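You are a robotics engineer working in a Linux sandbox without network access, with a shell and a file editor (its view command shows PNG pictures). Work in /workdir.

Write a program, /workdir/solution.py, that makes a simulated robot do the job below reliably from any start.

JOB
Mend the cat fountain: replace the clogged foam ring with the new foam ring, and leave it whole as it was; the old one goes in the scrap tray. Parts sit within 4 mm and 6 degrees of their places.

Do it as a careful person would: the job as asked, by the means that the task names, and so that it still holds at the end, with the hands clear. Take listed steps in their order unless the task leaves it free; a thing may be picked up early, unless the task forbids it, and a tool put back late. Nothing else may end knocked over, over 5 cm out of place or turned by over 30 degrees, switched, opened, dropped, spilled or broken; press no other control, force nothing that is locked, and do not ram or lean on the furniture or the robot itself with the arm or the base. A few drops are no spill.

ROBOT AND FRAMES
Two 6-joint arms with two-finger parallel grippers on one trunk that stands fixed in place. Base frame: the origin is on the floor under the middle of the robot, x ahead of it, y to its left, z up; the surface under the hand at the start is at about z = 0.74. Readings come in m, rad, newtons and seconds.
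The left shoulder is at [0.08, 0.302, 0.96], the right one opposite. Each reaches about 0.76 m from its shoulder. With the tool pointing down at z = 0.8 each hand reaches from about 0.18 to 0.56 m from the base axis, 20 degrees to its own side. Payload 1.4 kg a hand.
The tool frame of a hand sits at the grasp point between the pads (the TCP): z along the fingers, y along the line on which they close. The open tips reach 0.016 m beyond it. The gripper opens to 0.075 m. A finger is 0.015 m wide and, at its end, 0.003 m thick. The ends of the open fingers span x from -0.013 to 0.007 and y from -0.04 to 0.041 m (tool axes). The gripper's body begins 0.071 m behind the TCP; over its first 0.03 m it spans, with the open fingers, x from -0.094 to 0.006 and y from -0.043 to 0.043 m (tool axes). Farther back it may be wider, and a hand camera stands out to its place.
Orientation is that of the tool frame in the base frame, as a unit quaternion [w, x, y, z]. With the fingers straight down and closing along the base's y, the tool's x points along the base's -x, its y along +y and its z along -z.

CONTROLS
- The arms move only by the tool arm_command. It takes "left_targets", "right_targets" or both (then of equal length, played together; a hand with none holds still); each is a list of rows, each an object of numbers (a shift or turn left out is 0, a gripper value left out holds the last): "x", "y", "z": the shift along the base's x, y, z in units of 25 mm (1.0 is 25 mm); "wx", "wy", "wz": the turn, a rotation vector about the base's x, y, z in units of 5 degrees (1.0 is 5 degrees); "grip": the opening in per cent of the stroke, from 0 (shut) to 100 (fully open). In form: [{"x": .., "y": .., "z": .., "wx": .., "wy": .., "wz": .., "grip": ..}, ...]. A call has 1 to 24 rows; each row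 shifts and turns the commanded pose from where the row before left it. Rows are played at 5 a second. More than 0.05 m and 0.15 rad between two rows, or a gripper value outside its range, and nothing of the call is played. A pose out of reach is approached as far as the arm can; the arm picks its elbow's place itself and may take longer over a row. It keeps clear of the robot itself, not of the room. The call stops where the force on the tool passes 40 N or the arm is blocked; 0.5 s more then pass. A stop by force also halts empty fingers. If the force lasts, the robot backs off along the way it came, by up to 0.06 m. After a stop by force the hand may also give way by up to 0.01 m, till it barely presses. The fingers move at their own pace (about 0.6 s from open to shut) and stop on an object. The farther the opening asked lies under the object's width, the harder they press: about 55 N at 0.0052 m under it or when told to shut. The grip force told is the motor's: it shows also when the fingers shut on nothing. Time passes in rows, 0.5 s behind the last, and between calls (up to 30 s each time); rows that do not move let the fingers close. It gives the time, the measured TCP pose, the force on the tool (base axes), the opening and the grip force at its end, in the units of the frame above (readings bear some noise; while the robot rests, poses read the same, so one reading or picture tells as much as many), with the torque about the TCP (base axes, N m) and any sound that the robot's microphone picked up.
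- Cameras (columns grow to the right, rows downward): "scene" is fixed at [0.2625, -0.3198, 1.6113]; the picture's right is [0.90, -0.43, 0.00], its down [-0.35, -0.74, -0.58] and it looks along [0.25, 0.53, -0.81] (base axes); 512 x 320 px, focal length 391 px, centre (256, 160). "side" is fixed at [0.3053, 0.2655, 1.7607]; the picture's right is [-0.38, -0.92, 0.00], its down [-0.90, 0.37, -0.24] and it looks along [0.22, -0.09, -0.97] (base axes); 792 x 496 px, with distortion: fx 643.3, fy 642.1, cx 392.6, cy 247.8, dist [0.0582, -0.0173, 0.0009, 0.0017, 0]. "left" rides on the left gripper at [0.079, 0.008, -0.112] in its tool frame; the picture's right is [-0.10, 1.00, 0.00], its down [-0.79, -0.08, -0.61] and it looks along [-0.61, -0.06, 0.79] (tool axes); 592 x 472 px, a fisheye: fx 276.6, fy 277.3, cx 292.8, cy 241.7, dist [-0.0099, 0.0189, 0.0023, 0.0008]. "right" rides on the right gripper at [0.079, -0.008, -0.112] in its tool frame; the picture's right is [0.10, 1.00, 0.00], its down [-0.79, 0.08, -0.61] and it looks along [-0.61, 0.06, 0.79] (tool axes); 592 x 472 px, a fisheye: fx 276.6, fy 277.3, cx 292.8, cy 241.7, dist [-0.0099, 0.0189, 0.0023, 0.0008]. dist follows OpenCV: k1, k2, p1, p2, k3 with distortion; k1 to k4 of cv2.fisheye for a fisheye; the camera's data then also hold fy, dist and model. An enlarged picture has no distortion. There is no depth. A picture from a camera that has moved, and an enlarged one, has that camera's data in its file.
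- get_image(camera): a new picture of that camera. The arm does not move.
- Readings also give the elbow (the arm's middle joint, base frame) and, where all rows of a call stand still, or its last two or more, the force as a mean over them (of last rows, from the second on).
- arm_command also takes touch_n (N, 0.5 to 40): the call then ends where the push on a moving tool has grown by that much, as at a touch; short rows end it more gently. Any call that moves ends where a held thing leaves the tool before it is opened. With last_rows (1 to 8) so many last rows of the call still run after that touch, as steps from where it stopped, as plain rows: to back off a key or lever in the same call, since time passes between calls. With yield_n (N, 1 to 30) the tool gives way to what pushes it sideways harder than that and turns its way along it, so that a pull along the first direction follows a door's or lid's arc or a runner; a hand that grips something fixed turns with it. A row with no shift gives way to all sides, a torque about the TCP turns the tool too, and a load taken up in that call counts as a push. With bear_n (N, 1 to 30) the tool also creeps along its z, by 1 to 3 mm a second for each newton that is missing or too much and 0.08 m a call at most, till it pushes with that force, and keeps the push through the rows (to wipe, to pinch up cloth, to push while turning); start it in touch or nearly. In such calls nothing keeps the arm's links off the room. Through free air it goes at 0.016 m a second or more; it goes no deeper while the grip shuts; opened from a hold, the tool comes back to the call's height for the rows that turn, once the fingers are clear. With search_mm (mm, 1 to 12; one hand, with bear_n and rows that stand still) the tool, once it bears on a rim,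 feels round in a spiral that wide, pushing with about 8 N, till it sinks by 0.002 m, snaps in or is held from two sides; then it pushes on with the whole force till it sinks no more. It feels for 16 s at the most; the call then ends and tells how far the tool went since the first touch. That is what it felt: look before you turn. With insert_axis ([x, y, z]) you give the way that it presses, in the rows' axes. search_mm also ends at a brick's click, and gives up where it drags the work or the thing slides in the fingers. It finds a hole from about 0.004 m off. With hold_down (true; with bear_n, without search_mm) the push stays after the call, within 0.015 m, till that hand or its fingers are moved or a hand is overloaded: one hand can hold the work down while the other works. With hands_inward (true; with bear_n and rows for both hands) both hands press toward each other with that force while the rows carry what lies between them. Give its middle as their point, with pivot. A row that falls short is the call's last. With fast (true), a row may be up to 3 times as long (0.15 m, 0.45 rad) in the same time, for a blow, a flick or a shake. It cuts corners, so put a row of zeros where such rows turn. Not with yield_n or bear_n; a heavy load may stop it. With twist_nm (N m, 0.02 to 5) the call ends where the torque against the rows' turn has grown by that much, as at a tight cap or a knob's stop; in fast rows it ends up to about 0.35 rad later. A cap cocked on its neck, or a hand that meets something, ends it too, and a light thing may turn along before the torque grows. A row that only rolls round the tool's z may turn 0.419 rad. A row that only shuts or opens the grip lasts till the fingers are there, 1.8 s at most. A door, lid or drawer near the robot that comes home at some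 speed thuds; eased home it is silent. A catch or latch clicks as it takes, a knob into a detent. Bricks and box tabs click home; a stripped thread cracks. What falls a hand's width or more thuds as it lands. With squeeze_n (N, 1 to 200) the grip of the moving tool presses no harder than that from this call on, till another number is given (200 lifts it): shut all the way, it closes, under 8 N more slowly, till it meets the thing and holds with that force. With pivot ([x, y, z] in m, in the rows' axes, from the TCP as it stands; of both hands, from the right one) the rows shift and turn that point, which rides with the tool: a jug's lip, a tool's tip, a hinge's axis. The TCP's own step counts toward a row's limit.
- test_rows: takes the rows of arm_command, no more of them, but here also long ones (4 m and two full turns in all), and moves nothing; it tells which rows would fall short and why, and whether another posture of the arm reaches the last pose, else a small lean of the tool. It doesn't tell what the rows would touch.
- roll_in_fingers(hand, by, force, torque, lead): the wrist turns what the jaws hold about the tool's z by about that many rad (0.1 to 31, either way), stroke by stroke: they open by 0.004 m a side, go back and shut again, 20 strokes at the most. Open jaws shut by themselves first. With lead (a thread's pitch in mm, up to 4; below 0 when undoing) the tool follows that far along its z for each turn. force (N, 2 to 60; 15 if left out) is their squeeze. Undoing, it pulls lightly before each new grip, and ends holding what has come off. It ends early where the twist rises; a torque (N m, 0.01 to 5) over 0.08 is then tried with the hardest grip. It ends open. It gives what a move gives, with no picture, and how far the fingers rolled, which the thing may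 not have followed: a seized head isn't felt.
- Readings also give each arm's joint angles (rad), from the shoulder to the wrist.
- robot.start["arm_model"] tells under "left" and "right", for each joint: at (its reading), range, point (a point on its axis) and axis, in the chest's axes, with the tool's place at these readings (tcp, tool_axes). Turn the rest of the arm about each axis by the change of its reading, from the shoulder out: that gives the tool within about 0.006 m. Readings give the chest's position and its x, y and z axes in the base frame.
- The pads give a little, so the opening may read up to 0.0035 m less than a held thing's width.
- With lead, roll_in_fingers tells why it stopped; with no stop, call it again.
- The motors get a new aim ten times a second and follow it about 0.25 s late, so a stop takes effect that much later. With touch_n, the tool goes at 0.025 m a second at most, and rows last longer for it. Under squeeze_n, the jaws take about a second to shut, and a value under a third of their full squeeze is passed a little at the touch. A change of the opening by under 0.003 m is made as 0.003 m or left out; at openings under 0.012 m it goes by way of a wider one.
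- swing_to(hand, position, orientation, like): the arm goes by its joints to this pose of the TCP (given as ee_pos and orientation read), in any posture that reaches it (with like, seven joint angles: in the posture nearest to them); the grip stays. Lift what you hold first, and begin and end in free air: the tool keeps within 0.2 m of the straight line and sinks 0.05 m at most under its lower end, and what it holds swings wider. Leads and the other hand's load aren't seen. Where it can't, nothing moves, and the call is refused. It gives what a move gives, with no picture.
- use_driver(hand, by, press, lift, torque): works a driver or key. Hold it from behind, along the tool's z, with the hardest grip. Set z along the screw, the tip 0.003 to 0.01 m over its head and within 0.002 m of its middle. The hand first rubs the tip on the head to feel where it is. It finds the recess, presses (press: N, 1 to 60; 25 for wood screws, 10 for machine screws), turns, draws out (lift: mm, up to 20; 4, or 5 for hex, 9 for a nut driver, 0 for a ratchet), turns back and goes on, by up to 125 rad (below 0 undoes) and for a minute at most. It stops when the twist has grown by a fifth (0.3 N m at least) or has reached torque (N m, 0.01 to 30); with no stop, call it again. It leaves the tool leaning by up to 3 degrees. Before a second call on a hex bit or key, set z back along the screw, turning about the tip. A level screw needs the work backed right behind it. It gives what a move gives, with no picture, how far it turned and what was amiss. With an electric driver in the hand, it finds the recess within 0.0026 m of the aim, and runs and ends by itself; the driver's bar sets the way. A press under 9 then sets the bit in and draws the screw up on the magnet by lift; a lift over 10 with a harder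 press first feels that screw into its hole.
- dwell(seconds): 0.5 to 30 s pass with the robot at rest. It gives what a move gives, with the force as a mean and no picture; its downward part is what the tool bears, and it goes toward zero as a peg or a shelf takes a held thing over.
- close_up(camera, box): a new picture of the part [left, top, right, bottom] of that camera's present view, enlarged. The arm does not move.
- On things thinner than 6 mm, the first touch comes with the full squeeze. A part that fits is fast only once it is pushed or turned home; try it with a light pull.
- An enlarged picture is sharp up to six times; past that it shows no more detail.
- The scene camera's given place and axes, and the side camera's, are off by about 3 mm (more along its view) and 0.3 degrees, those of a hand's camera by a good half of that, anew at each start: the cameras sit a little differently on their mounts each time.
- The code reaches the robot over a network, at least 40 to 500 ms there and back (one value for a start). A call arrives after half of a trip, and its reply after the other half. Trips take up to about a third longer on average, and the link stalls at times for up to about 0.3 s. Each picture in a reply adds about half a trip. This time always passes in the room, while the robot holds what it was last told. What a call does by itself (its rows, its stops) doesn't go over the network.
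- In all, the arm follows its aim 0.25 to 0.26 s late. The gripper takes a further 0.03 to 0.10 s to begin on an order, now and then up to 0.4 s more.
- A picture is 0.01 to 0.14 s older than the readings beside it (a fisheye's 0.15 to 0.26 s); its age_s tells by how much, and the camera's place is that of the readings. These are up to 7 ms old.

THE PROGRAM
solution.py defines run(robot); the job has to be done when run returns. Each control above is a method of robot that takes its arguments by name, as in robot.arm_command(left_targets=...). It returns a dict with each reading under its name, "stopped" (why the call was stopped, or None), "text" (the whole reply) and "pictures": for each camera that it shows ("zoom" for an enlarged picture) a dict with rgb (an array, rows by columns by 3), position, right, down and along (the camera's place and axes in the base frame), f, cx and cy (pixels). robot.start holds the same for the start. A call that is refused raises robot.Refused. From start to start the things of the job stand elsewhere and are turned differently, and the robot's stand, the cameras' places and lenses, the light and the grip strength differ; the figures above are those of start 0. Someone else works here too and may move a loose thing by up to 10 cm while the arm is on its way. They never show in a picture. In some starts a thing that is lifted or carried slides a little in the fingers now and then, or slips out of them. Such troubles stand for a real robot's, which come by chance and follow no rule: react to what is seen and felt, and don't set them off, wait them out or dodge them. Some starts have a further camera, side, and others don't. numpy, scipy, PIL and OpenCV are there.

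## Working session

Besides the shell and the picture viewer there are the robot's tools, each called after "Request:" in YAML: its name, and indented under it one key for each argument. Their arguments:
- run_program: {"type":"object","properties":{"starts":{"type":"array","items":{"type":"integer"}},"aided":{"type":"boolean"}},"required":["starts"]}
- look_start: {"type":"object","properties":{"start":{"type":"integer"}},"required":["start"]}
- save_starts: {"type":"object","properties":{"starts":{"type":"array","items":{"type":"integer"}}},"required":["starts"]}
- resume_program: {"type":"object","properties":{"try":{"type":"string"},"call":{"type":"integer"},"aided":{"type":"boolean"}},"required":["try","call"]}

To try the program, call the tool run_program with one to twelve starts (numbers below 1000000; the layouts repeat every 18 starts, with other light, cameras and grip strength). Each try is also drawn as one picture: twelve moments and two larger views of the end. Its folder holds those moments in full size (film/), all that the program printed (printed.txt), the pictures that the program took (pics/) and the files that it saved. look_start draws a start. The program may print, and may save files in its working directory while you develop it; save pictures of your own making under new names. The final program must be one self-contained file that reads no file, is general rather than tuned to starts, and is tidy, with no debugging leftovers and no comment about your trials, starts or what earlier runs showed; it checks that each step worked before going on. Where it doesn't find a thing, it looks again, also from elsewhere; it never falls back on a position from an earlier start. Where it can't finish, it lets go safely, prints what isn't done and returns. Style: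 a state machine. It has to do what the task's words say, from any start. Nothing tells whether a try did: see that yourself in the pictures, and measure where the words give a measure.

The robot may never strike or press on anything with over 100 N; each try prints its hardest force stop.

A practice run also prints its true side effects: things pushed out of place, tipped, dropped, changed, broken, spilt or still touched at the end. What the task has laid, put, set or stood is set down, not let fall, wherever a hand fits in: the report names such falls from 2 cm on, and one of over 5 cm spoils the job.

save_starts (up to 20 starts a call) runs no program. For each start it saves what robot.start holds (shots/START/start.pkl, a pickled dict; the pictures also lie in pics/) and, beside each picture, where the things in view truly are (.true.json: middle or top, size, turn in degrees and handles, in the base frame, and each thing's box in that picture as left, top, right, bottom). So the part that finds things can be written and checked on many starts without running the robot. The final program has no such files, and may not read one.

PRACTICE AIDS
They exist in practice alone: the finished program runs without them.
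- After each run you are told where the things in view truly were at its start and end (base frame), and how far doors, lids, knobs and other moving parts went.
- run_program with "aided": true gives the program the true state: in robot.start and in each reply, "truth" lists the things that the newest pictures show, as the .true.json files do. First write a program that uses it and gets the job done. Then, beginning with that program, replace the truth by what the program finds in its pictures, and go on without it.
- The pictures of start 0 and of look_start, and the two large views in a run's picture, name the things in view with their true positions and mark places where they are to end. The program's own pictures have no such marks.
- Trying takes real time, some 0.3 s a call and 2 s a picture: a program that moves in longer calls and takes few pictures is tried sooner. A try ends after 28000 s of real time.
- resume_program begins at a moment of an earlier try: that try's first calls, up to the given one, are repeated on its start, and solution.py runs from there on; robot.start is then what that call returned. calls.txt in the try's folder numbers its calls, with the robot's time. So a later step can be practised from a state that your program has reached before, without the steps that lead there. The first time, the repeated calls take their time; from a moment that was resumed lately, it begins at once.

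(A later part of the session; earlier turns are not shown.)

View /workdir/pics/m_scene0.png

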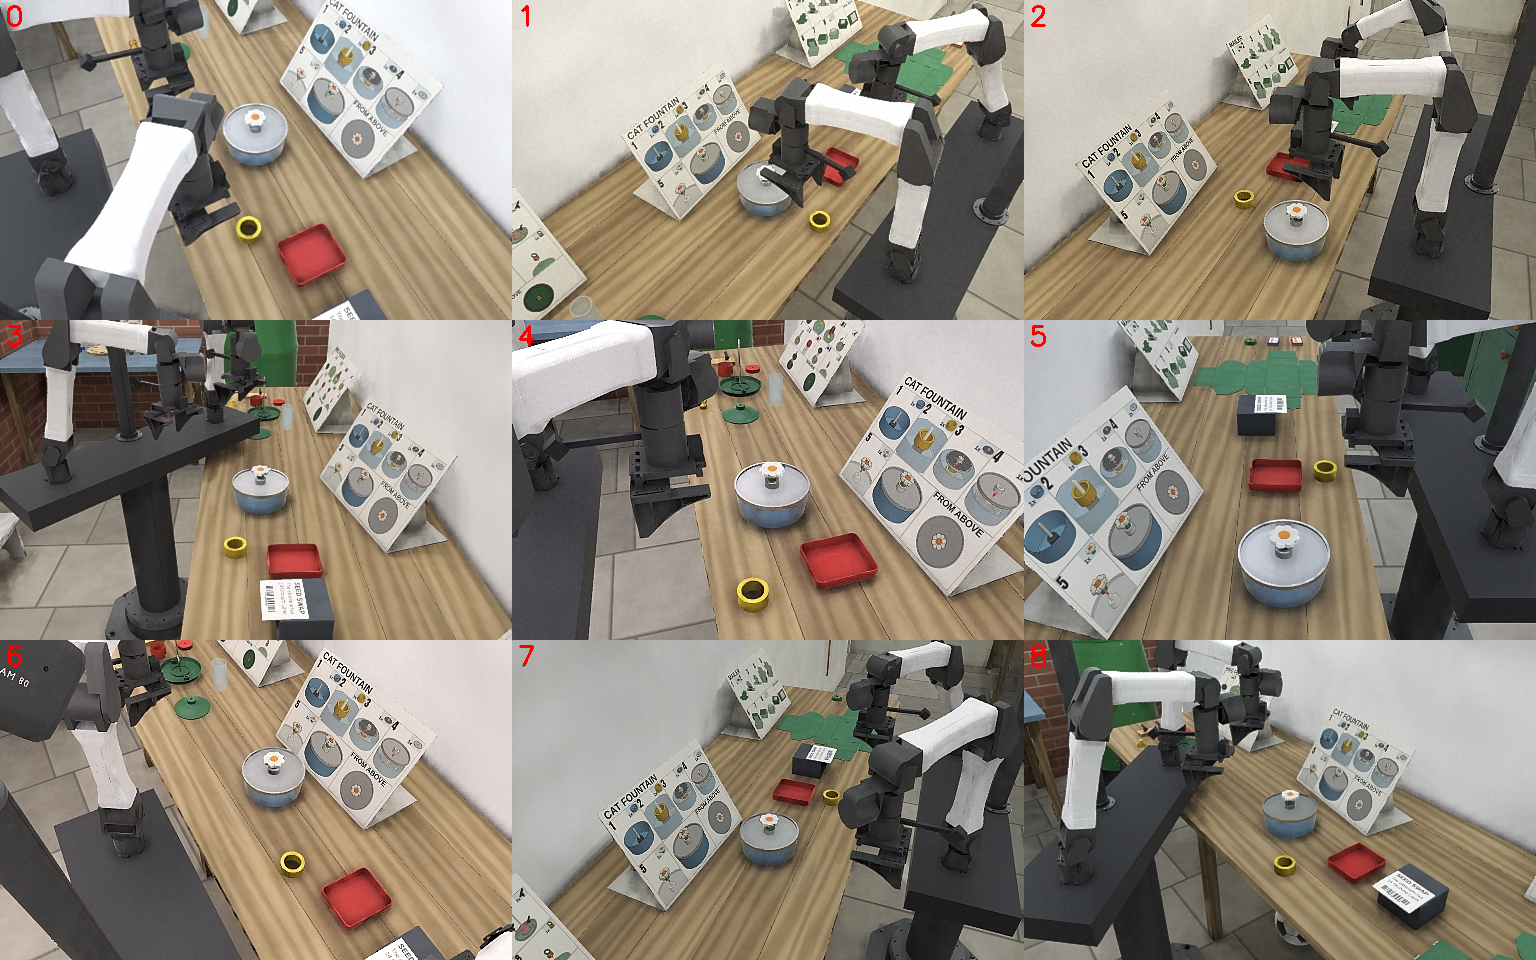

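View /workdir/pics/m_scene1.png

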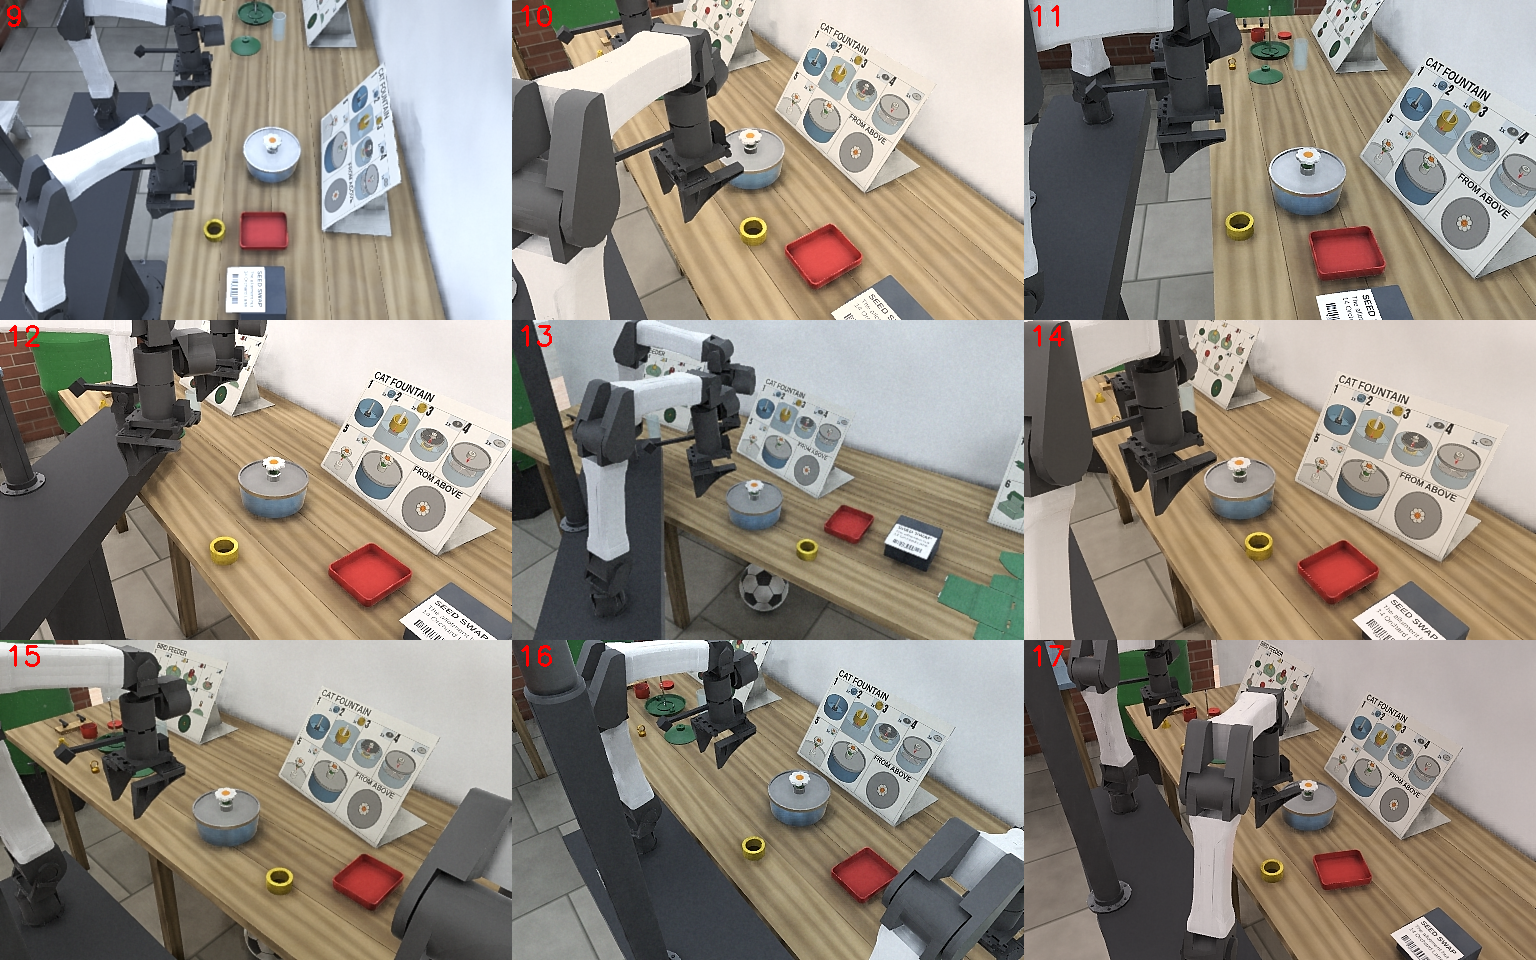

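View /workdir/pics/m_side0.png

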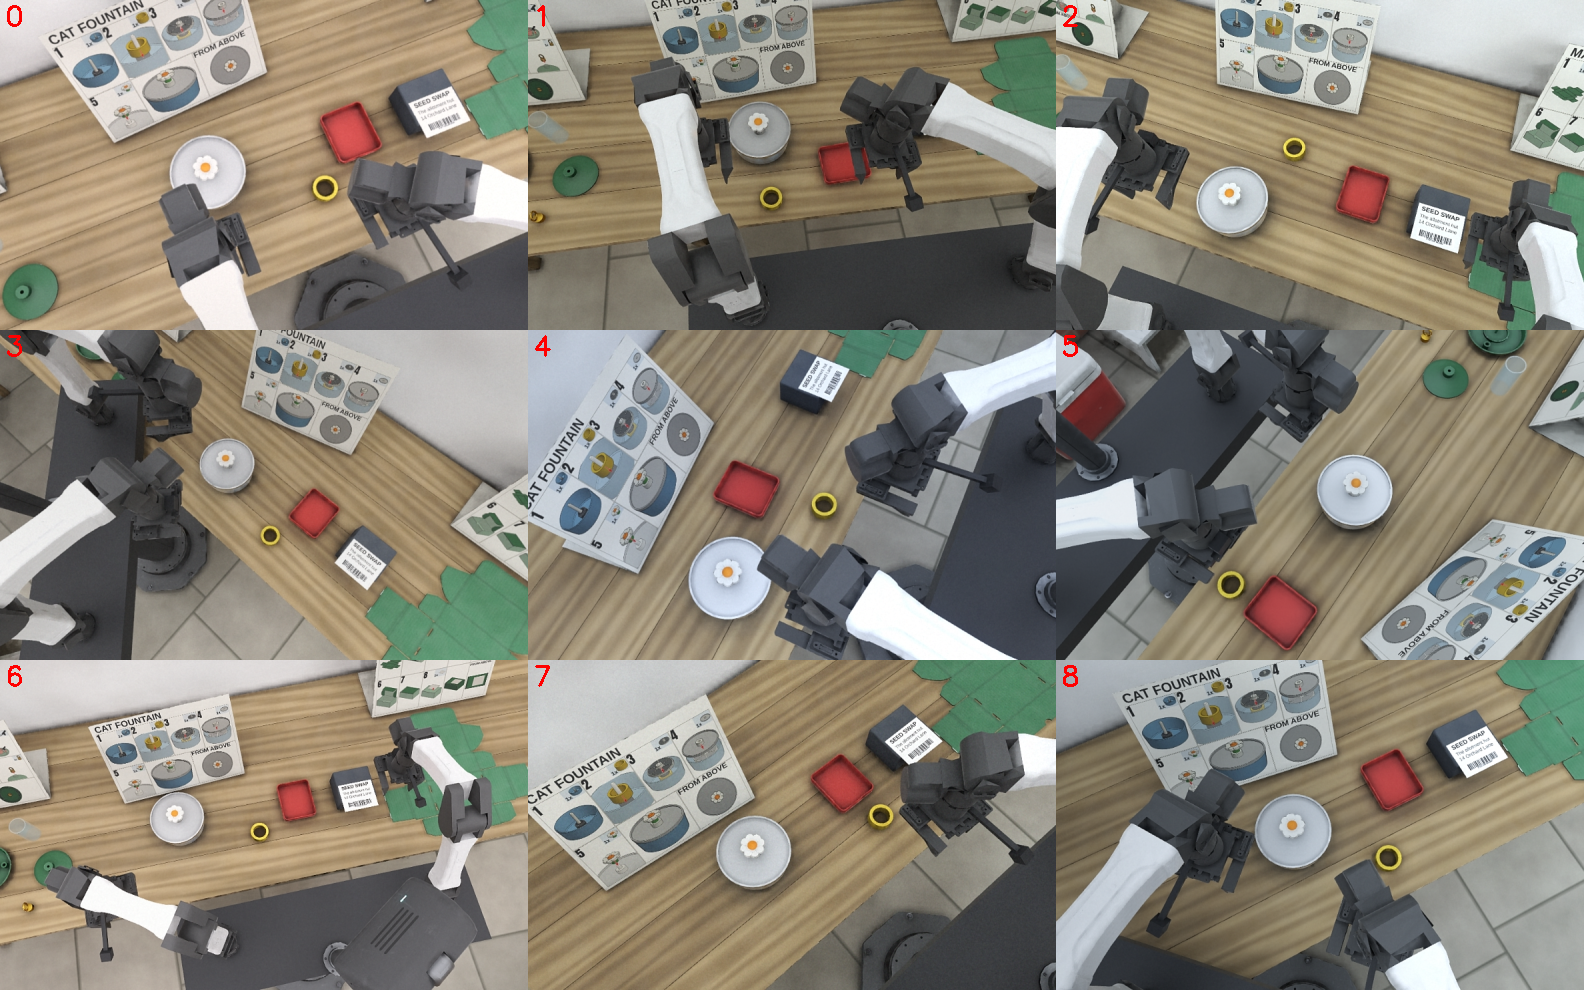

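```bash
cd /workdir; cat > solution.py <<'EOF'
def run(robot):
    print([m for m in dir(robot) if not m.startswith('_')])
    print(robot.start.get('truth'))
    for box in ([310,60,420,170],[380,70,470,190],[420,110,512,230],[310,130,410,240],[400,170,500,260],[210,120,310,230]):
        r=robot.close_up(camera='scene',box=box)
    print(r['text'])
    print({k:v for k,v in r['pictures']['zoom'].items() if k!='rgb'}, r['pictures']['zoom']['rgb'].shape)
EOF
```

```text
(no output)
```

Request:
run_program:
  starts: [4]
  aided: true

```text
start 4: the program ran to its end; ended at 2 s after 6 calls; force stops 0; side effects: none; picture: runs/002_start4/film.png
truly, at the start (base frame, m): cat fountain bowl middle [0.544, 0.243, 0.789], turned -103.0 degrees; new foam ring middle [0.44, -0.009, 0.754], turned 20.0 degrees; fountain top middle [0.544, 0.243, 0.812], turned -103.0 degrees; daisy spout middle [0.544, 0.243, 0.839], turned -103.0 degrees; scrap top [0.625, 0.033, 0.744], turned 92.0 degrees; scrap tray middle [0.625, 0.033, 0.752], turned 92.0 degrees
truly, at the end (base frame, m): cat fountain bowl middle [0.544, 0.243, 0.789], turned -103.0 degrees; new foam ring middle [0.44, -0.009, 0.754], turned 20.0 degrees; fountain top middle [0.544, 0.243, 0.812], turned -103.0 degrees; daisy spout middle [0.544, 0.243, 0.839], turned -103.0 degrees; scrap top [0.625, 0.033, 0.744], turned 92.0 degrees; scrap tray middle [0.625, 0.033, 0.752], turned 92.0 degrees
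['Refused', 'start']
[{'name': 'cat fountain bowl', 'centre': [0.544, 0.243, 0.789], 'size': [0.17, 0.17, 0.099], 'yaw': -103.0, 'tilt': 0, 'foot_top_z': [0.74, 0.839]}, {'name': 'new foam ring', 'centre': [0.44, -0.009, 0.754], 'size': [0.058, 0.058, 0.028], 'yaw': 20.0, 'tilt': 0, 'foot_top_z': [0.74, 0.768]}, {'name': 'fountain top', 'centre': [0.544, 0.243, 0.812], 'size': [0.172, 0.172, 0.02], 'yaw': -103.0, 'tilt': 0, 'foot_top_z': [0.802, 0.822]}, {'name': 'daisy spout', 'centre': [0.544, 0.243, 0.839], 'size': [0.057, 0.057, 0.033], 'yaw': -103.0, 'tilt': 0, 'foot_top_z': [0.822, 0.855]}, {'name': 'scrap', 'top': [0.625, 0.033, 0.744], 'size': [0.104, 0.124], 'yaw': 92.0}, {'name': 'scrap tray', 'centre': [0.625, 0.033, 0.752], 'size': [0.11, 0.13, 0.025], 'yaw': 92.0, 'tilt': 0, 'foot_top_z': [0.74, 0.765]}]
2.91 times; it has an f, cx and cy of its own
{'position': array([ 0.3339, -0.5141,  1.4   ]), 'right': array([ 0.9685, -0.2492,  0.    ]), 'down': array([-0.1491, -0.5793, -0.8014]), 'along': array([ 0.1997,  0.7761, -0.5982]), 'f': 1247.7, 'cx': 244.4, 'cy': 116.4, 'age_s': 0.112} (320, 512, 3)
```

```bash
cd /workdir; ls -R runs/002_start4; cat runs/002_start4/calls.txt; python3 -c "
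import cv2,glob,numpy as np
fs=sorted(glob.glob('runs/002_start4/pics/*zoom*.png'))
ims=[cv2.imread(f) for f in fs]
print([i.shape for i in ims])
cv2.imwrite('pics/a.png',np.vstack([np.hstack(ims[:3]),np.hstack(ims[3:6])]))
"
```

```text
runs/002_start4:
calls.txt
film
film.png
pics
printed.txt
solution.py

runs/002_start4/film:
00_0s.png
01_0s.png
02_0s.png
03_0s.png
04_0s.png
05_0s.png
06_2s.png
07_2s.png
08_2s.png
09_2s.png
10_2s.png
11_2s.png

runs/002_start4/pics:
000_left.json
000_left.png
000_right.json
000_right.png
000_scene.json
000_scene.png
000_side.json
000_side.png
001_zoom.json
001_zoom.png
002_zoom.json
002_zoom.png
003_zoom.json
003_zoom.png
004_zoom.json
004_zoom.png
005_zoom.json
005_zoom.png
006_zoom.json
006_zoom.png
1 0.1 s close_up
2 0.5 s close_up
3 0.8 s close_up
4 1.1 s close_up
5 1.4 s close_up
6 1.7 s close_up
[(320, 512, 3), (320, 512, 3), (320, 512, 3), (320, 512, 3), (320, 512, 3), (320, 512, 3)]
```

View /workdir/pics/a.png

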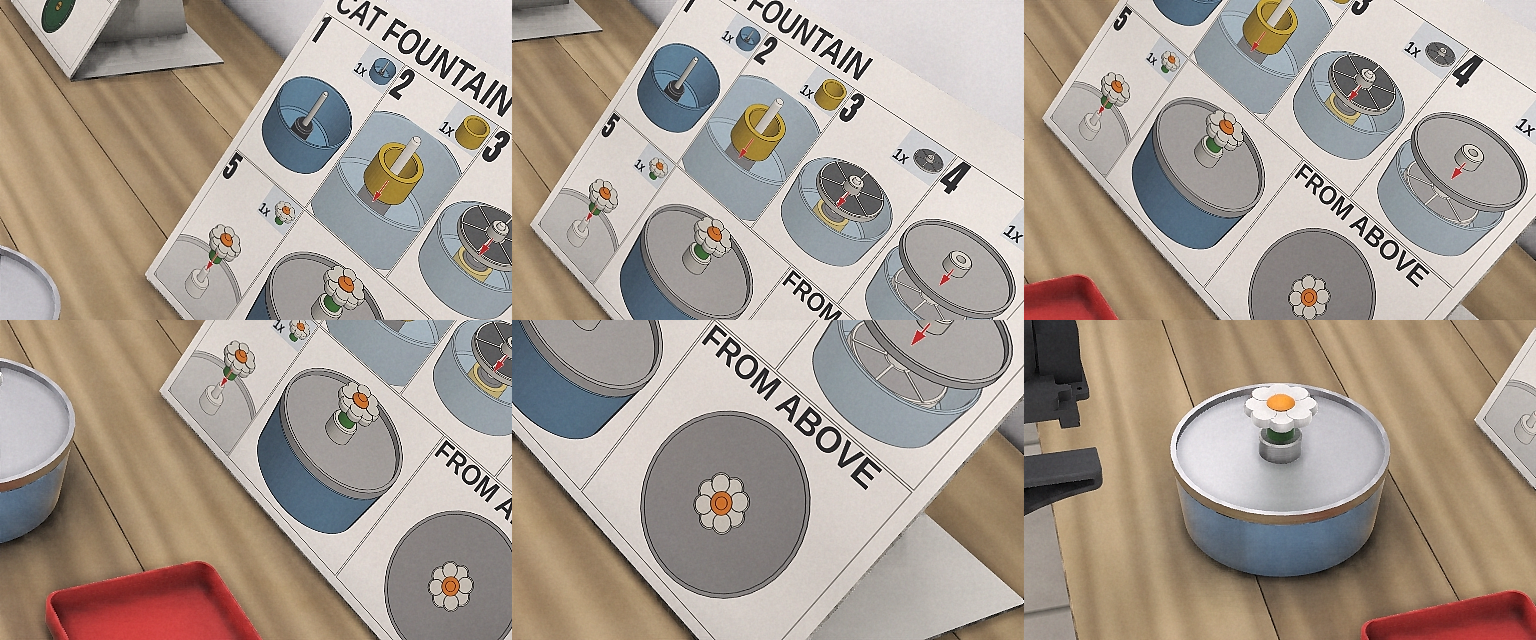

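```bash
cd /workdir; mkdir -p dev
cat > dev/geo.py <<'EOF'
import numpy as np, cv2, json, pickle, glob
from scipy.spatial.transform import Rotation as Rot
def camR(c): 
    R=np.array([c['right'],c['down'],c['along']],float).T
    u,_,vt=np.linalg.svd(R); return u@vt
def proj_c(c,P):
    P=np.atleast_2d(P)
    f=c['f']; fy=c.get('fy',f); m=c.get('model')
    if m=='fisheye':
        r=np.hypot(P[:,0],P[:,1]); th=np.arctan2(r,P[:,2]); k=c['dist']; t2=th*th
        d=th*(1+t2*(k[0]+t2*(k[1]+t2*(k[2]+t2*k[3]))))/np.maximum(r,1e-12)
        x,y=P[:,0]*d,P[:,1]*d
    else:
        x,y=P[:,0]/P[:,2],P[:,1]/P[:,2]
        if m=='radial':
            k1,k2,p1,p2,k3=c['dist']; r2=x*x+y*y; g=1+r2*(k1+r2*(k2+r2*k3))
            x,y=x*g+2*p1*x*y+p2*(r2+2*x*x), y*g+p1*(r2+2*y*y)+2*p2*x*y
    return np.c_[c['cx']+f*x,c['cy']+fy*y]
def proj(c,P): return proj_c(c,(np.atleast_2d(P)-np.array(c['position']))@camR(c))
def truth(s):
    T={}
    for f in glob.glob(f'shots/{s}/pics/*.true.json'):
        for t in json.load(open(f))['things']: T[t['name']]=t
    return T
def start(s): return pickle.load(open(f'shots/{s}/start.pkl','rb'))
def circ(c,r,z,n=90):
    a=np.linspace(0,2*np.pi,n); return np.c_[c[0]+r*np.cos(a),c[1]+r*np.sin(a),np.full(n,z)]
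def draw(im,uv,col,k=1):
    cv2.polylines(im,[np.round(((uv+.5)*k-.5)*16).astype(np.int32)],False,col,1,cv2.LINE_AA,4)
EOF
python3 -c "
import sys; sys.path.insert(0,'dev')
from geo import *
ims=[]
for s in (0,3,5,9,11,14):
    d=start(s);T=truth(s)
    c=d['pictures']['left']; im=c['rgb'][:,:,::-1].copy()
    F=T['cat fountain bowl']['centre']; N=T['new foam ring']['centre']
    draw(im,proj(c,circ(F,.086,.813)),(0,0,255));draw(im,proj(c,circ(F,.028,.852)),(0,0,255));draw(im,proj(c,circ(N,.029,.768)),(0,0,255))
    ims.append(im[100:400,40:552])
cv2.imwrite('pics/a.png',np.vstack([np.hstack(ims[:3]),np.hstack(ims[3:6])]))
"
cat > solution.py <<'EOF'
import numpy as np, time
def run(robot):
    def show(tag,r):
        print(tag, r['clock'], r['left_ee_pos'], r['left_orientation'], r['left_ft_force'], r['left_joint angles'], r['stopped'], list(r.get('pictures',{})))
    show('start',robot.start)
    r=robot.arm_command(left_targets=[{}]); show('zero',r); print(r['text']); print(list(r))
    r=robot.arm_command(left_targets=[{}]); show('zero',r)
    r=robot.arm_command(left_targets=[{'x':1}]*4); show('x+100',r)
    r=robot.arm_command(left_targets=[{}]); show('zero',r)
    r=robot.dwell(seconds=2); show('dwell',r)
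    for ax in 'xyz':
        for i in range(5):
            r=robot.arm_command(left_targets=[{ax:0.04}]); show(ax+'+1',r)
        for i in range(5):
            r=robot.arm_command(left_targets=[{ax:-0.04}]); show(ax+'-1',r)
    r=robot.arm_command(left_targets=[{'wy':-1}]*4); show('wy-20',r)
    r=robot.test_rows(left_targets=[{'x':10}]); print(r)
    r=robot.get_image(camera='left'); print(r['text'],list(r))
    r=robot.close_up(camera='left',box=[200,150,400,310]); print(r['text'],{k:v for k,v in r['pictures']['zoom'].items() if k!='rgb'}, r['pictures']['zoom']['rgb'].shape)
    r=robot.close_up(camera='left',box=[50,50,550,450]); print(r['text'],{k:v for k,v in r['pictures']['zoom'].items() if k!='rgb'}, r['pictures']['zoom']['rgb'].shape)
EOF
```

```text
(no output)
```

View /workdir/pics/a.png

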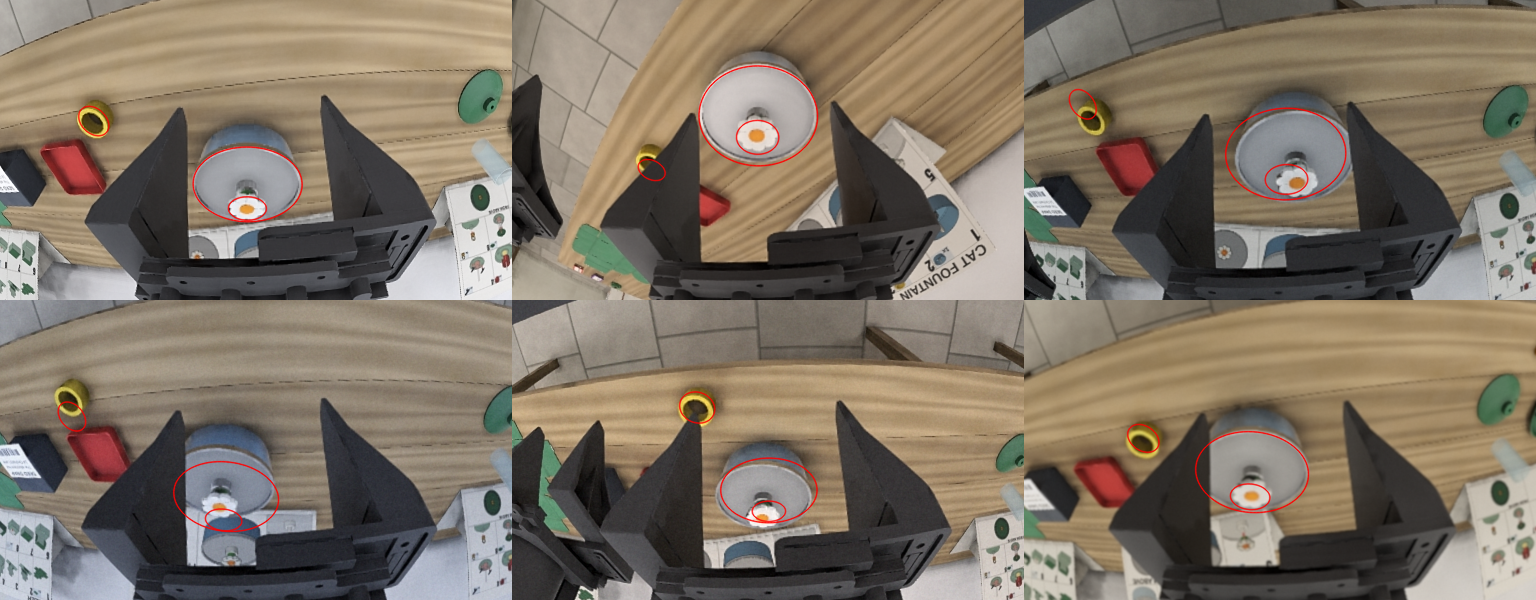

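Request:
run_program:
  starts: [4]
  aided: true

```text
start 4: the program ran to its end; ended at 37 s after 40 calls; force stops 0; side effects: none; picture: runs/003_start4/film.png
truly, at the start (base frame, m): cat fountain bowl middle [0.544, 0.243, 0.789], turned -103.0 degrees; new foam ring middle [0.44, -0.009, 0.754], turned 20.0 degrees; fountain top middle [0.544, 0.243, 0.812], turned -103.0 degrees; daisy spout middle [0.544, 0.243, 0.839], turned -103.0 degrees; scrap top [0.625, 0.033, 0.744], turned 92.0 degrees; scrap tray middle [0.625, 0.033, 0.752], turned 92.0 degrees
truly, at the end (base frame, m): cat fountain bowl middle [0.544, 0.243, 0.789], turned -103.0 degrees; new foam ring middle [0.44, -0.009, 0.754], turned 20.0 degrees; fountain top middle [0.544, 0.243, 0.812], turned -103.0 degrees; daisy spout middle [0.544, 0.243, 0.839], turned -103.0 degrees; scrap top [0.625, 0.033, 0.744], turned 92.0 degrees; scrap tray middle [0.625, 0.033, 0.752], turned 92.0 degrees
, 0.9948] [-0.003, 0.0, 1.0, 0.002] [1.9, 0.2, 0.6] [0.119, 0.478, 0.0, 1.171, 1.497, 1.574, 0.119] None []
z-1 33.2 [0.4031, 0.2544, 0.9946] [-0.001, 0.0, 1.0, 0.002] [1.2, -0.5, 1.1] [0.119, 0.478, 0.0, 1.171, 1.494, 1.574, 0.119] None []
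z-1 34.2 [0.4024, 0.2548, 0.992] [-0.003, 0.0, 1.0, 0.002] [3.8, -0.6, 1.2] [0.117, 0.476, 0.0, 1.185, 1.487, 1.574, 0.119] None []
wy-20 35.7 [0.4031, 0.2537, 0.9921] [0.171, -0.001, 0.985, -0.002] [3.8, -0.6, 1.5] [0.138, 0.133, 0.0, 1.632, 1.035, 1.614, 0.131] None []
{'stopped': None, 'text': 'left hand would fall short: row 1 (row 1: joint 4 at its end (1 is at the shoulder); short by 0.095 m and 0.0 rad; no clear posture reaches the last pose from here; it does with the tool turned by [0.0, -0.524, 0.0] rad about the base axes)', 'left hand would fall short': 'row 1 (row 1: joint 4 at its end (1 is at the shoulder); short by 0.095 m and 0.0 rad; no clear posture reaches the last pose from here; it does with the tool turned by [0.0, -0.524, 0.0] rad about the base axes)', 'truth': [{'name': 'cat fountain bowl', 'centre': [0.544, 0.243, 0.789], 'size': [0.17, 0.17, 0.099], 'yaw': -103.0, 'tilt': 0, 'foot_top_z': [0.74, 0.839]}, {'name': 'new foam ring', 'centre': [0.44, -0.009, 0.754], 'size': [0.058, 0.058, 0.028], 'yaw': 20.0, 'tilt': 0, 'foot_top_z': [0.74, 0.768]}, {'name': 'fountain top', 'centre': [0.544, 0.243, 0.812], 'size': [0.172, 0.172, 0.02], 'yaw': -103.0, 'tilt': 0, 'foot_top_z': [0.802, 0.822]}, {'name': 'daisy spout', 'centre': [0.544, 0.243, 0.839], 'size': [0.057, 0.057, 0.033], 'yaw': -103.0, 'tilt': 0, 'foot_top_z': [0.822, 0.855]}, {'name': 'scrap', 'top': [0.625, 0.033, 0.744], 'size': [0.104, 0.124], 'yaw': 92.0}, {'name': 'scrap tray', 'centre': [0.625, 0.033, 0.752], 'size': [0.11, 0.13, 0.025], 'yaw': 92.0, 'tilt': 0, 'foot_top_z': [0.74, 0.765]}], 'pictures': {}}
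taken ['stopped', 'text', 'taken', 'truth', 'pictures']
2.71 times; it has an f, cx and cy of its own {'position': array([0.2904, 0.2615, 1.0723]), 'right': array([0.0912, 0.9954, 0.0279]), 'down': array([ 0.5349, -0.0727,  0.8418]), 'along': array([ 0.84  , -0.0618, -0.539 ]), 'f': 750.4, 'cx': 272.4, 'cy': 332.4, 'age_s': 0.209} (592, 592, 3)
0.50 times; it has an f, cx and cy of its own {'position': array([0.2904, 0.2615, 1.0723]), 'right': array([0.0912, 0.9954, 0.028 ]), 'down': array([ 0.5349, -0.0727,  0.8418]), 'along': array([ 0.84  , -0.0618, -0.539 ]), 'f': 138.0, 'cx': 295.8, 'cy': 295.8, 'age_s': 0.23} (592, 592, 3)
```

```bash
cd /workdir; cut -c1-170 runs/003_start4/printed.txt | head -62; ls runs/003_start4/pics;  python3 -c "
import cv2,glob,numpy as np
fs=sorted(glob.glob('runs/003_start4/pics/*.png'))[-3:]
ims=[cv2.copyMakeBorder(cv2.imread(f),0,592-cv2.imread(f).shape[0],0,0,0) for f in fs]
cv2.imwrite('pics/a.png',np.hstack(ims))
"
```

```text
start 0.0 [0.3028, 0.2534, 0.9938] [0.001, 0.0, 1.0, 0.001] [-0.1, -0.5, 0.3] [0.162, 0.068, 0.0, 1.7, 1.372, 1.573, 0.161] None ['scene', 'right', 'left', 'side']
zero 0.8 [0.3029, 0.2535, 0.9938] [0.001, 0.0, 1.0, 0.001] [0.0, -0.5, 0.5] [0.162, 0.068, 0.0, 1.7, 1.372, 1.573, 0.161] None []
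clock: 0.8
left_ee_pos: [0.3029, 0.2535, 0.9938]
left_orientation: [0.001, 0.0, 1.0, 0.001]
left_ft_force: [0.0, -0.5, 0.5]
left_mean force: [0.03, -0.15, -0.23]
left_moment: [0.0, -0.01, 0.02]
left_opening: 0.075
left_gripper_force: 0.0
left_joint angles: [0.162, 0.068, 0.0, 1.7, 1.372, 1.573, 0.161]
left_elbow: [0.098, 0.294, 1.223]
right_ee_pos: [0.2736, 0.0023, 0.9952]
right_orientation: [0.001, -0.002, 1.0, 0.009]
right_ft_force: [-0.1, -0.5, -1.4]
right_mean force: [-0.04, -0.05, 0.4]
right_moment: [0.06, -0.02, 0.01]
right_opening: 0.075
right_gripper_force: 0.1
right_joint angles: [0.86, 0.494, 0.0, 1.147, 1.487, 1.56, 0.859]
right_elbow: [0.1549, -0.1901, 1.1921]
left joints allow a turn about the tool's z of: [2.269, -1.92]
chest position: [0.0001, 0.0, 0.96]
chest axes: [[1.0, 0.0, 0.0], [0.0, 1.0, 0.0], [0.0, 0.0, 1.0]]
['stopped', 'text', 'clock', 'left_ee_pos', 'left_orientation', 'left_ft_force', 'left_mean force', 'left_moment', 'left_opening', 'left_gripper_force', 'left_joint angle
zero 1.7 [0.3029, 0.2535, 0.9938] [0.001, 0.0, 1.0, 0.001] [0.0, 0.5, 0.3] [0.162, 0.068, 0.0, 1.7, 1.372, 1.573, 0.161] None []
x+100 3.2 [0.4019, 0.2504, 0.9949] [0.004, 0.001, 1.0, 0.001] [-4.9, 0.5, -3.2] [0.129, 0.464, 0.0, 1.189, 1.482, 1.573, 0.127] None []
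zero 4.2 [0.4022, 0.2503, 0.9949] [0.005, 0.001, 1.0, 0.001] [-4.6, 0.5, -1.8] [0.129, 0.464, 0.0, 1.189, 1.48, 1.574, 0.127] None []
dwell 6.9 [0.4023, 0.2504, 0.9949] [0.005, 0.001, 1.0, 0.001] [-3.7, 0.0, -1.7] [0.129, 0.466, 0.0, 1.189, 1.48, 1.574, 0.127] None []
x+1 7.8 [0.4031, 0.2502, 0.9951] [0.005, 0.001, 1.0, 0.001] [-3.6, 0.0, -1.4] [0.129, 0.468, 0.0, 1.182, 1.484, 1.574, 0.127] None []
x+1 8.7 [0.4036, 0.2502, 0.9955] [0.005, 0.001, 1.0, 0.001] [-4.4, 0.0, -2.1] [0.129, 0.471, 0.0, 1.176, 1.485, 1.574, 0.127] None []
x+1 9.6 [0.405, 0.2512, 0.995] [0.004, 0.0, 1.0, 0.001] [-3.1, 0.8, -1.2] [0.126, 0.478, 0.0, 1.169, 1.487, 1.574, 0.126] None []
x+1 10.5 [0.4051, 0.2513, 0.995] [0.004, 0.0, 1.0, 0.001] [-2.8, -0.2, -1.9] [0.126, 0.478, 0.0, 1.168, 1.487, 1.574, 0.126] None []
x+1 11.4 [0.4054, 0.2513, 0.9953] [0.004, 0.0, 1.0, 0.001] [-3.6, 0.4, -2.0] [0.126, 0.48, 0.0, 1.166, 1.489, 1.574, 0.126] None []
x-1 12.3 [0.4055, 0.2513, 0.9953] [0.004, 0.0, 1.0, 0.001] [-2.8, 0.6, -1.0] [0.126, 0.48, 0.0, 1.164, 1.489, 1.574, 0.126] None []
x-1 13.2 [0.4055, 0.2514, 0.9954] [0.005, 0.0, 1.0, 0.001] [-2.2, 0.5, -1.3] [0.126, 0.48, 0.0, 1.164, 1.489, 1.574, 0.124] None []
x-1 14.1 [0.4045, 0.2515, 0.9943] [0.002, 0.001, 1.0, 0.001] [2.2, -0.7, 2.0] [0.126, 0.48, 0.0, 1.171, 1.487, 1.574, 0.124] None []
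x-1 15.1 [0.4043, 0.2514, 0.9944] [0.002, 0.001, 1.0, 0.001] [0.4, 0.1, 0.5] [0.126, 0.48, 0.0, 1.171, 1.489, 1.574, 0.124] None []
x-1 16.0 [0.4038, 0.2522, 0.9933] [0.0, 0.001, 1.0, 0.002] [2.1, -0.8, 1.6] [0.124, 0.478, 0.0, 1.175, 1.489, 1.574, 0.122] None []
y+1 16.9 [0.4031, 0.253, 0.9929] [-0.002, 0.0, 1.0, 0.002] [2.7, -0.7, 1.2] [0.122, 0.478, 0.0, 1.178, 1.489, 1.574, 0.12] None []
y+1 17.8 [0.403, 0.254, 0.9925] [-0.003, 0.0, 1.0, 0.002] [1.7, -0.2, -1.1] [0.119, 0.478, 0.0, 1.18, 1.487, 1.574, 0.119] None []
y+1 18.7 [0.4031, 0.2544, 0.9925] [-0.003, 0.0, 1.0, 0.002] [2.6, -0.9, 0.6] [0.119, 0.478, 0.0, 1.182, 1.487, 1.574, 0.119] None []
y+1 19.6 [0.4032, 0.2562, 0.9924] [-0.003, 0.0, 1.0, 0.002] [1.9, -0.4, 0.8] [0.113, 0.478, 0.0, 1.182, 1.487, 1.574, 0.113] None []
y+1 20.5 [0.4032, 0.2569, 0.9924] [-0.003, 0.0, 1.0, 0.002] [2.0, 0.1, 0.7] [0.112, 0.478, 0.0, 1.182, 1.487, 1.574, 0.112] None []
y-1 21.4 [0.4032, 0.2568, 0.9924] [-0.003, 0.0, 1.0, 0.002] [3.1, -1.1, 1.0] [0.112, 0.478, 0.0, 1.182, 1.487, 1.574, 0.112] None []
y-1 22.3 [0.4029, 0.2561, 0.9912] [-0.003, 0.001, 1.0, 0.002] [1.0, -0.2, 0.3] [0.115, 0.478, 0.0, 1.185, 1.485, 1.574, 0.113] None []
y-1 23.2 [0.4028, 0.2557, 0.9912] [-0.003, 0.001, 1.0, 0.002] [1.8, 0.0, 1.2] [0.115, 0.478, 0.0, 1.185, 1.485, 1.574, 0.113] None []
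y-1 24.1 [0.4027, 0.2551, 0.9914] [-0.003, 0.002, 1.0, 0.002] [2.0, -0.4, 0.5] [0.117, 0.478, 0.0, 1.185, 1.485, 1.574, 0.113] None []
y-1 25.1 [0.4027, 0.2548, 0.9915] [-0.003, 0.001, 1.0, 0.002] [3.5, -1.2, 1.1] [0.117, 0.478, 0.0, 1.185, 1.485, 1.574, 0.117] None []
z+1 26.0 [0.4026, 0.2547, 0.9915] [-0.003, 0.001, 1.0, 0.002] [0.7, -0.3, 0.1] [0.119, 0.478, 0.0, 1.185, 1.485, 1.574, 0.117] None []
z+1 26.9 [0.4022, 0.2546, 0.9918] [-0.004, 0.0, 1.0, 0.002] [-4.0, 1.2, -3.0] [0.119, 0.478, 0.0, 1.183, 1.489, 1.574, 0.117] None []
z+1 27.8 [0.4023, 0.2547, 0.9919] [-0.003, 0.0, 1.0, 0.002] [-0.7, -0.6, -2.1] [0.119, 0.478, 0.0, 1.183, 1.489, 1.574, 0.117] None []
z+1 28.7 [0.4023, 0.2548, 0.9947] [-0.003, 0.0, 1.0, 0.002] [-1.0, -0.5, -1.1] [0.119, 0.478, 0.0, 1.171, 1.497, 1.574, 0.117] None []
z+1 29.6 [0.4018, 0.2551, 0.995] [-0.003, 0.0, 1.0, 0.002] [-0.4, 0.6, -2.3] [0.117, 0.478, 0.0, 1.171, 1.499, 1.574, 0.117] None []
z-1 30.5 [0.4019, 0.2546, 0.9949] [-0.003, 0.0, 1.0, 0.002] [0.3, 1.3, -1.1] [0.119, 0.478, 0.0, 1.171, 1.499, 1.574, 0.119] None []
z-1 31.4 [0.402, 0.2547, 0.9948] [-0.003, 0.0, 1.0, 0.002] [0.4, 0.3, -0.8] [0.119, 0.478, 0.0, 1.171, 1.497, 1.574, 0.119] None []
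z-1 32.3 [0.4024, 0.2547, 0.9948] [-0.003, 0.0, 1.0, 0.002] [1.9, 0.2, 0.6] [0.119, 0.478, 0.0, 1.171, 1.497, 1.574, 0.119] None []
z-1 33.2 [0.4031, 0.2544, 0.9946] [-0.001, 0.0, 1.0, 0.002] [1.2, -0.5, 1.1] [0.119, 0.478, 0.0, 1.171, 1.494, 1.574, 0.119] None []
z-1 34.2 [0.4024, 0.2548, 0.992] [-0.003, 0.0, 1.0, 0.002] [3.8, -0.6, 1.2] [0.117, 0.476, 0.0, 1.185, 1.487, 1.574, 0.119] None []
wy-20 35.7 [0.4031, 0.2537, 0.9921] [0.171, -0.001, 0.985, -0.002] [3.8, -0.6, 1.5] [0.138, 0.133, 0.0, 1.632, 1.035, 1.614, 0.131] None []
{'stopped': None, 'text': 'left hand would fall short: row 1 (row 1: joint 4 at its end (1 is at the shoulder); short by 0.095 m and 0.0 rad; no clear posture reaches the
taken ['stopped', 'text', 'taken', 'truth', 'pictures']
000_left.json
000_left.png
000_right.json
000_right.png
000_scene.json
000_scene.png
000_side.json
000_side.png
044_left.json
044_left.png
045_zoom.json
045_zoom.png
046_zoom.json
046_zoom.png
```

View /workdir/pics/a.png

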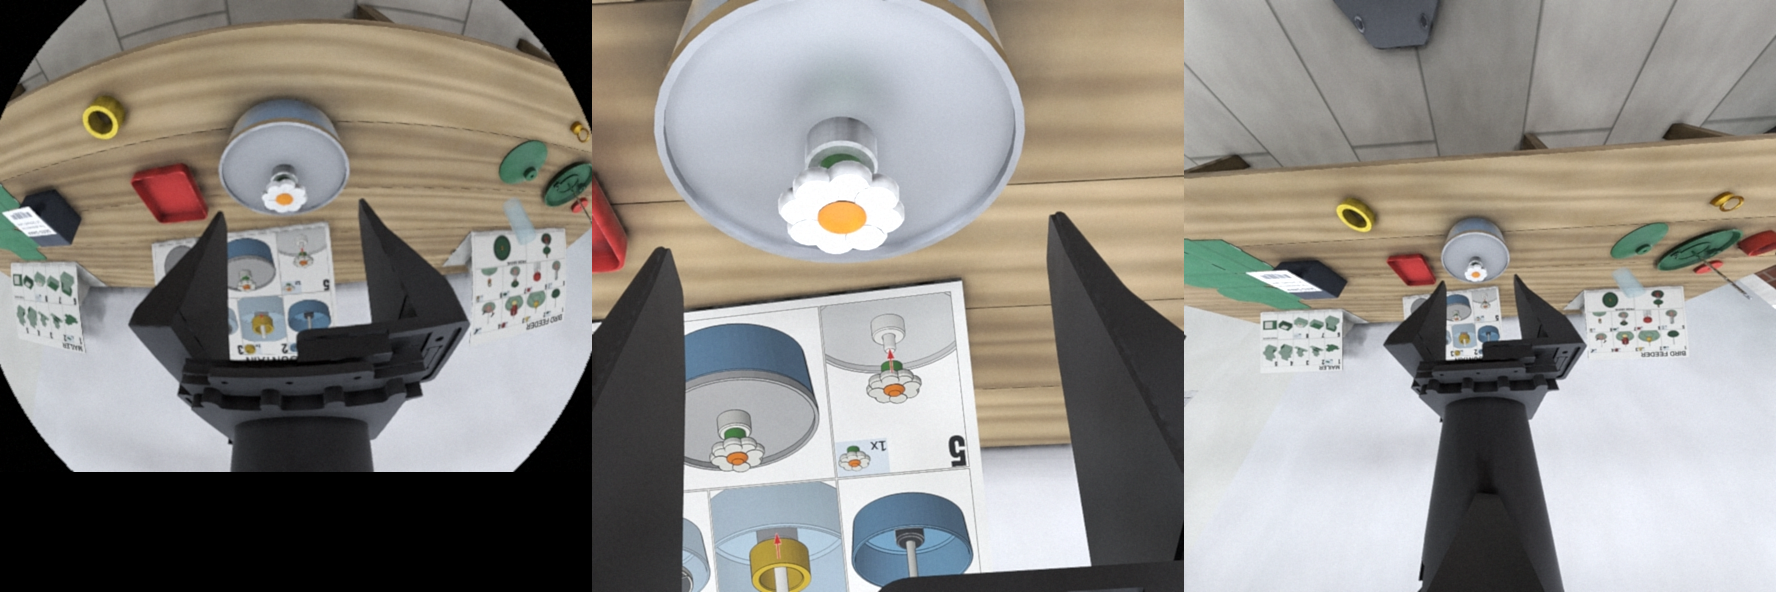

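```bash
cd /workdir; cat > dev/base0.py <<'EOF'
import numpy as np, json, pickle, cv2
from scipy.spatial.transform import Rotation as Rot
LOG=[]
def rv(v): return Rot.from_rotvec(v).as_matrix()
def logR(R): return Rot.from_matrix(R).as_rotvec()
def orient(yaw,lean): return rv([0,0,np.radians(yaw)])@rv([0,-np.radians(lean),0])@np.diag([-1.,1,-1])
class Arm:
    def __init__(s,robot,side):
        s.robot=robot; s.side=side; s.r=robot.start
    def upd(s,r):
        s.r=r; return r
    @property
    def p(s): return np.array(s.r[s.side+'_ee_pos'])
    @property
    def R(s):
        q=s.r[s.side+'_orientation']; return Rot.from_quat([q[1],q[2],q[3],q[0]]).as_matrix()
    @property
    def f(s): return np.array(s.r[s.side+'_ft_force'])
    def cmd(s,rows,**k):
        r=s.upd(s.robot.arm_command(**{s.side+'_targets':rows},**k))
        if r['stopped']: print('stopped:',r['stopped'])
        return r
    def shift(s,d,w=(0,0,0),step=.025,grip=None,**k):
        d=np.array(d,float); w=np.array(w,float)
        n=int(max(1,np.ceil(np.linalg.norm(d)/step),np.ceil(np.linalg.norm(w)/.1)))
        row=dict(zip(('x','y','z','wx','wy','wz'),map(float,np.r_[d/.025,np.degrees(w)/5]/n)))
        if grip is not None: row['grip']=grip
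        while n>0:
            r=s.cmd([row]*min(n,24),**k); n-=24
            if r['stopped']: break
        return r
    def go(s,p,R=None,it=1,**k):
        R=s.R if R is None else R
        for i in range(it):
            r=s.shift(np.array(p)-s.p,logR(R@s.R.T),**k)
            if np.linalg.norm(np.array(p)-s.p)<.001: break
        return r
    def grip(s,g,**k): return s.cmd([{'grip':g}],**k)
    def show(s,tag):
        r=s.r; print(tag,r['clock'],s.p,s.f,r[s.side+'_opening'],r[s.side+'_gripper_force'],[ (k,r[k]) for k in r if 'sound' in k])
def snap(robot,arm,cam,tag,centre=None,half=None):
    if centre is None: r=robot.get_image(camera=cam); pic=r['pictures'][cam]
    else:
        r=robot.close_up(camera=cam,box=[int(centre[0]-half),int(centre[1]-half),int(centre[0]+half),int(centre[1]+half)]); pic=r['pictures']['zoom']
    LOG.append(dict(tag=tag,cam=cam,pic=pic,read={k:v for k,v in arm.r.items() if k not in('pictures','text','truth')},truth=r.get('truth')))
    return r
def save(): pickle.dump(LOG,open('log.pkl','wb'))
def pin(c,P):
    v=np.array([c['right'],c['down'],c['along']])@(np.array(P)-c['position']); return np.array([c['cx']+c['f']*v[0]/v[2],c['cy']+c['f']*v[1]/v[2]])
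def tr(r,name):
    for t in r['truth']:
        if t['name']==name: return t
EOF
cat > dev/e1.py <<'EOF'
def run(robot):
    L=Arm(robot,'left')
    F=np.array(tr(robot.start,'cat fountain bowl')['centre']); F[2]=.82
    az=np.degrees(np.arctan2(F[1]-.3,F[0]-.06))
    rng=np.random.default_rng(0)
    snap(robot,L,'left','s')
    for i in range(22):
        yaw=az+rng.uniform(-35,35); lean=rng.uniform(8,35)
        R=orient(yaw,lean)
        back=rng.uniform(.03,.16)
        p=F-back*np.array([np.cos(np.radians(yaw)),np.sin(np.radians(yaw)),0])+[0,0,rng.uniform(.07,.12)]
        L.go(p,R)
        snap(robot,L,'left','fish')
        if i<5: snap(robot,L,'left','zoom',(296,190),120)
    for i in range(3):
        for d in ([.01,0,0],[0,.01,0],[0,0,.01]):
            for sg in (1,-1):
                if i==0:
                    L.shift(sg*np.array(d)); snap(robot,L,'left','small')
    sc=robot.start['pictures']['scene']
    snap(robot,L,'scene','hand',pin(sc,L.p+[0,0,.03]),50)
    save()
EOF
cat dev/base0.py dev/e1.py > solution.py
```

```text
(no output)
```

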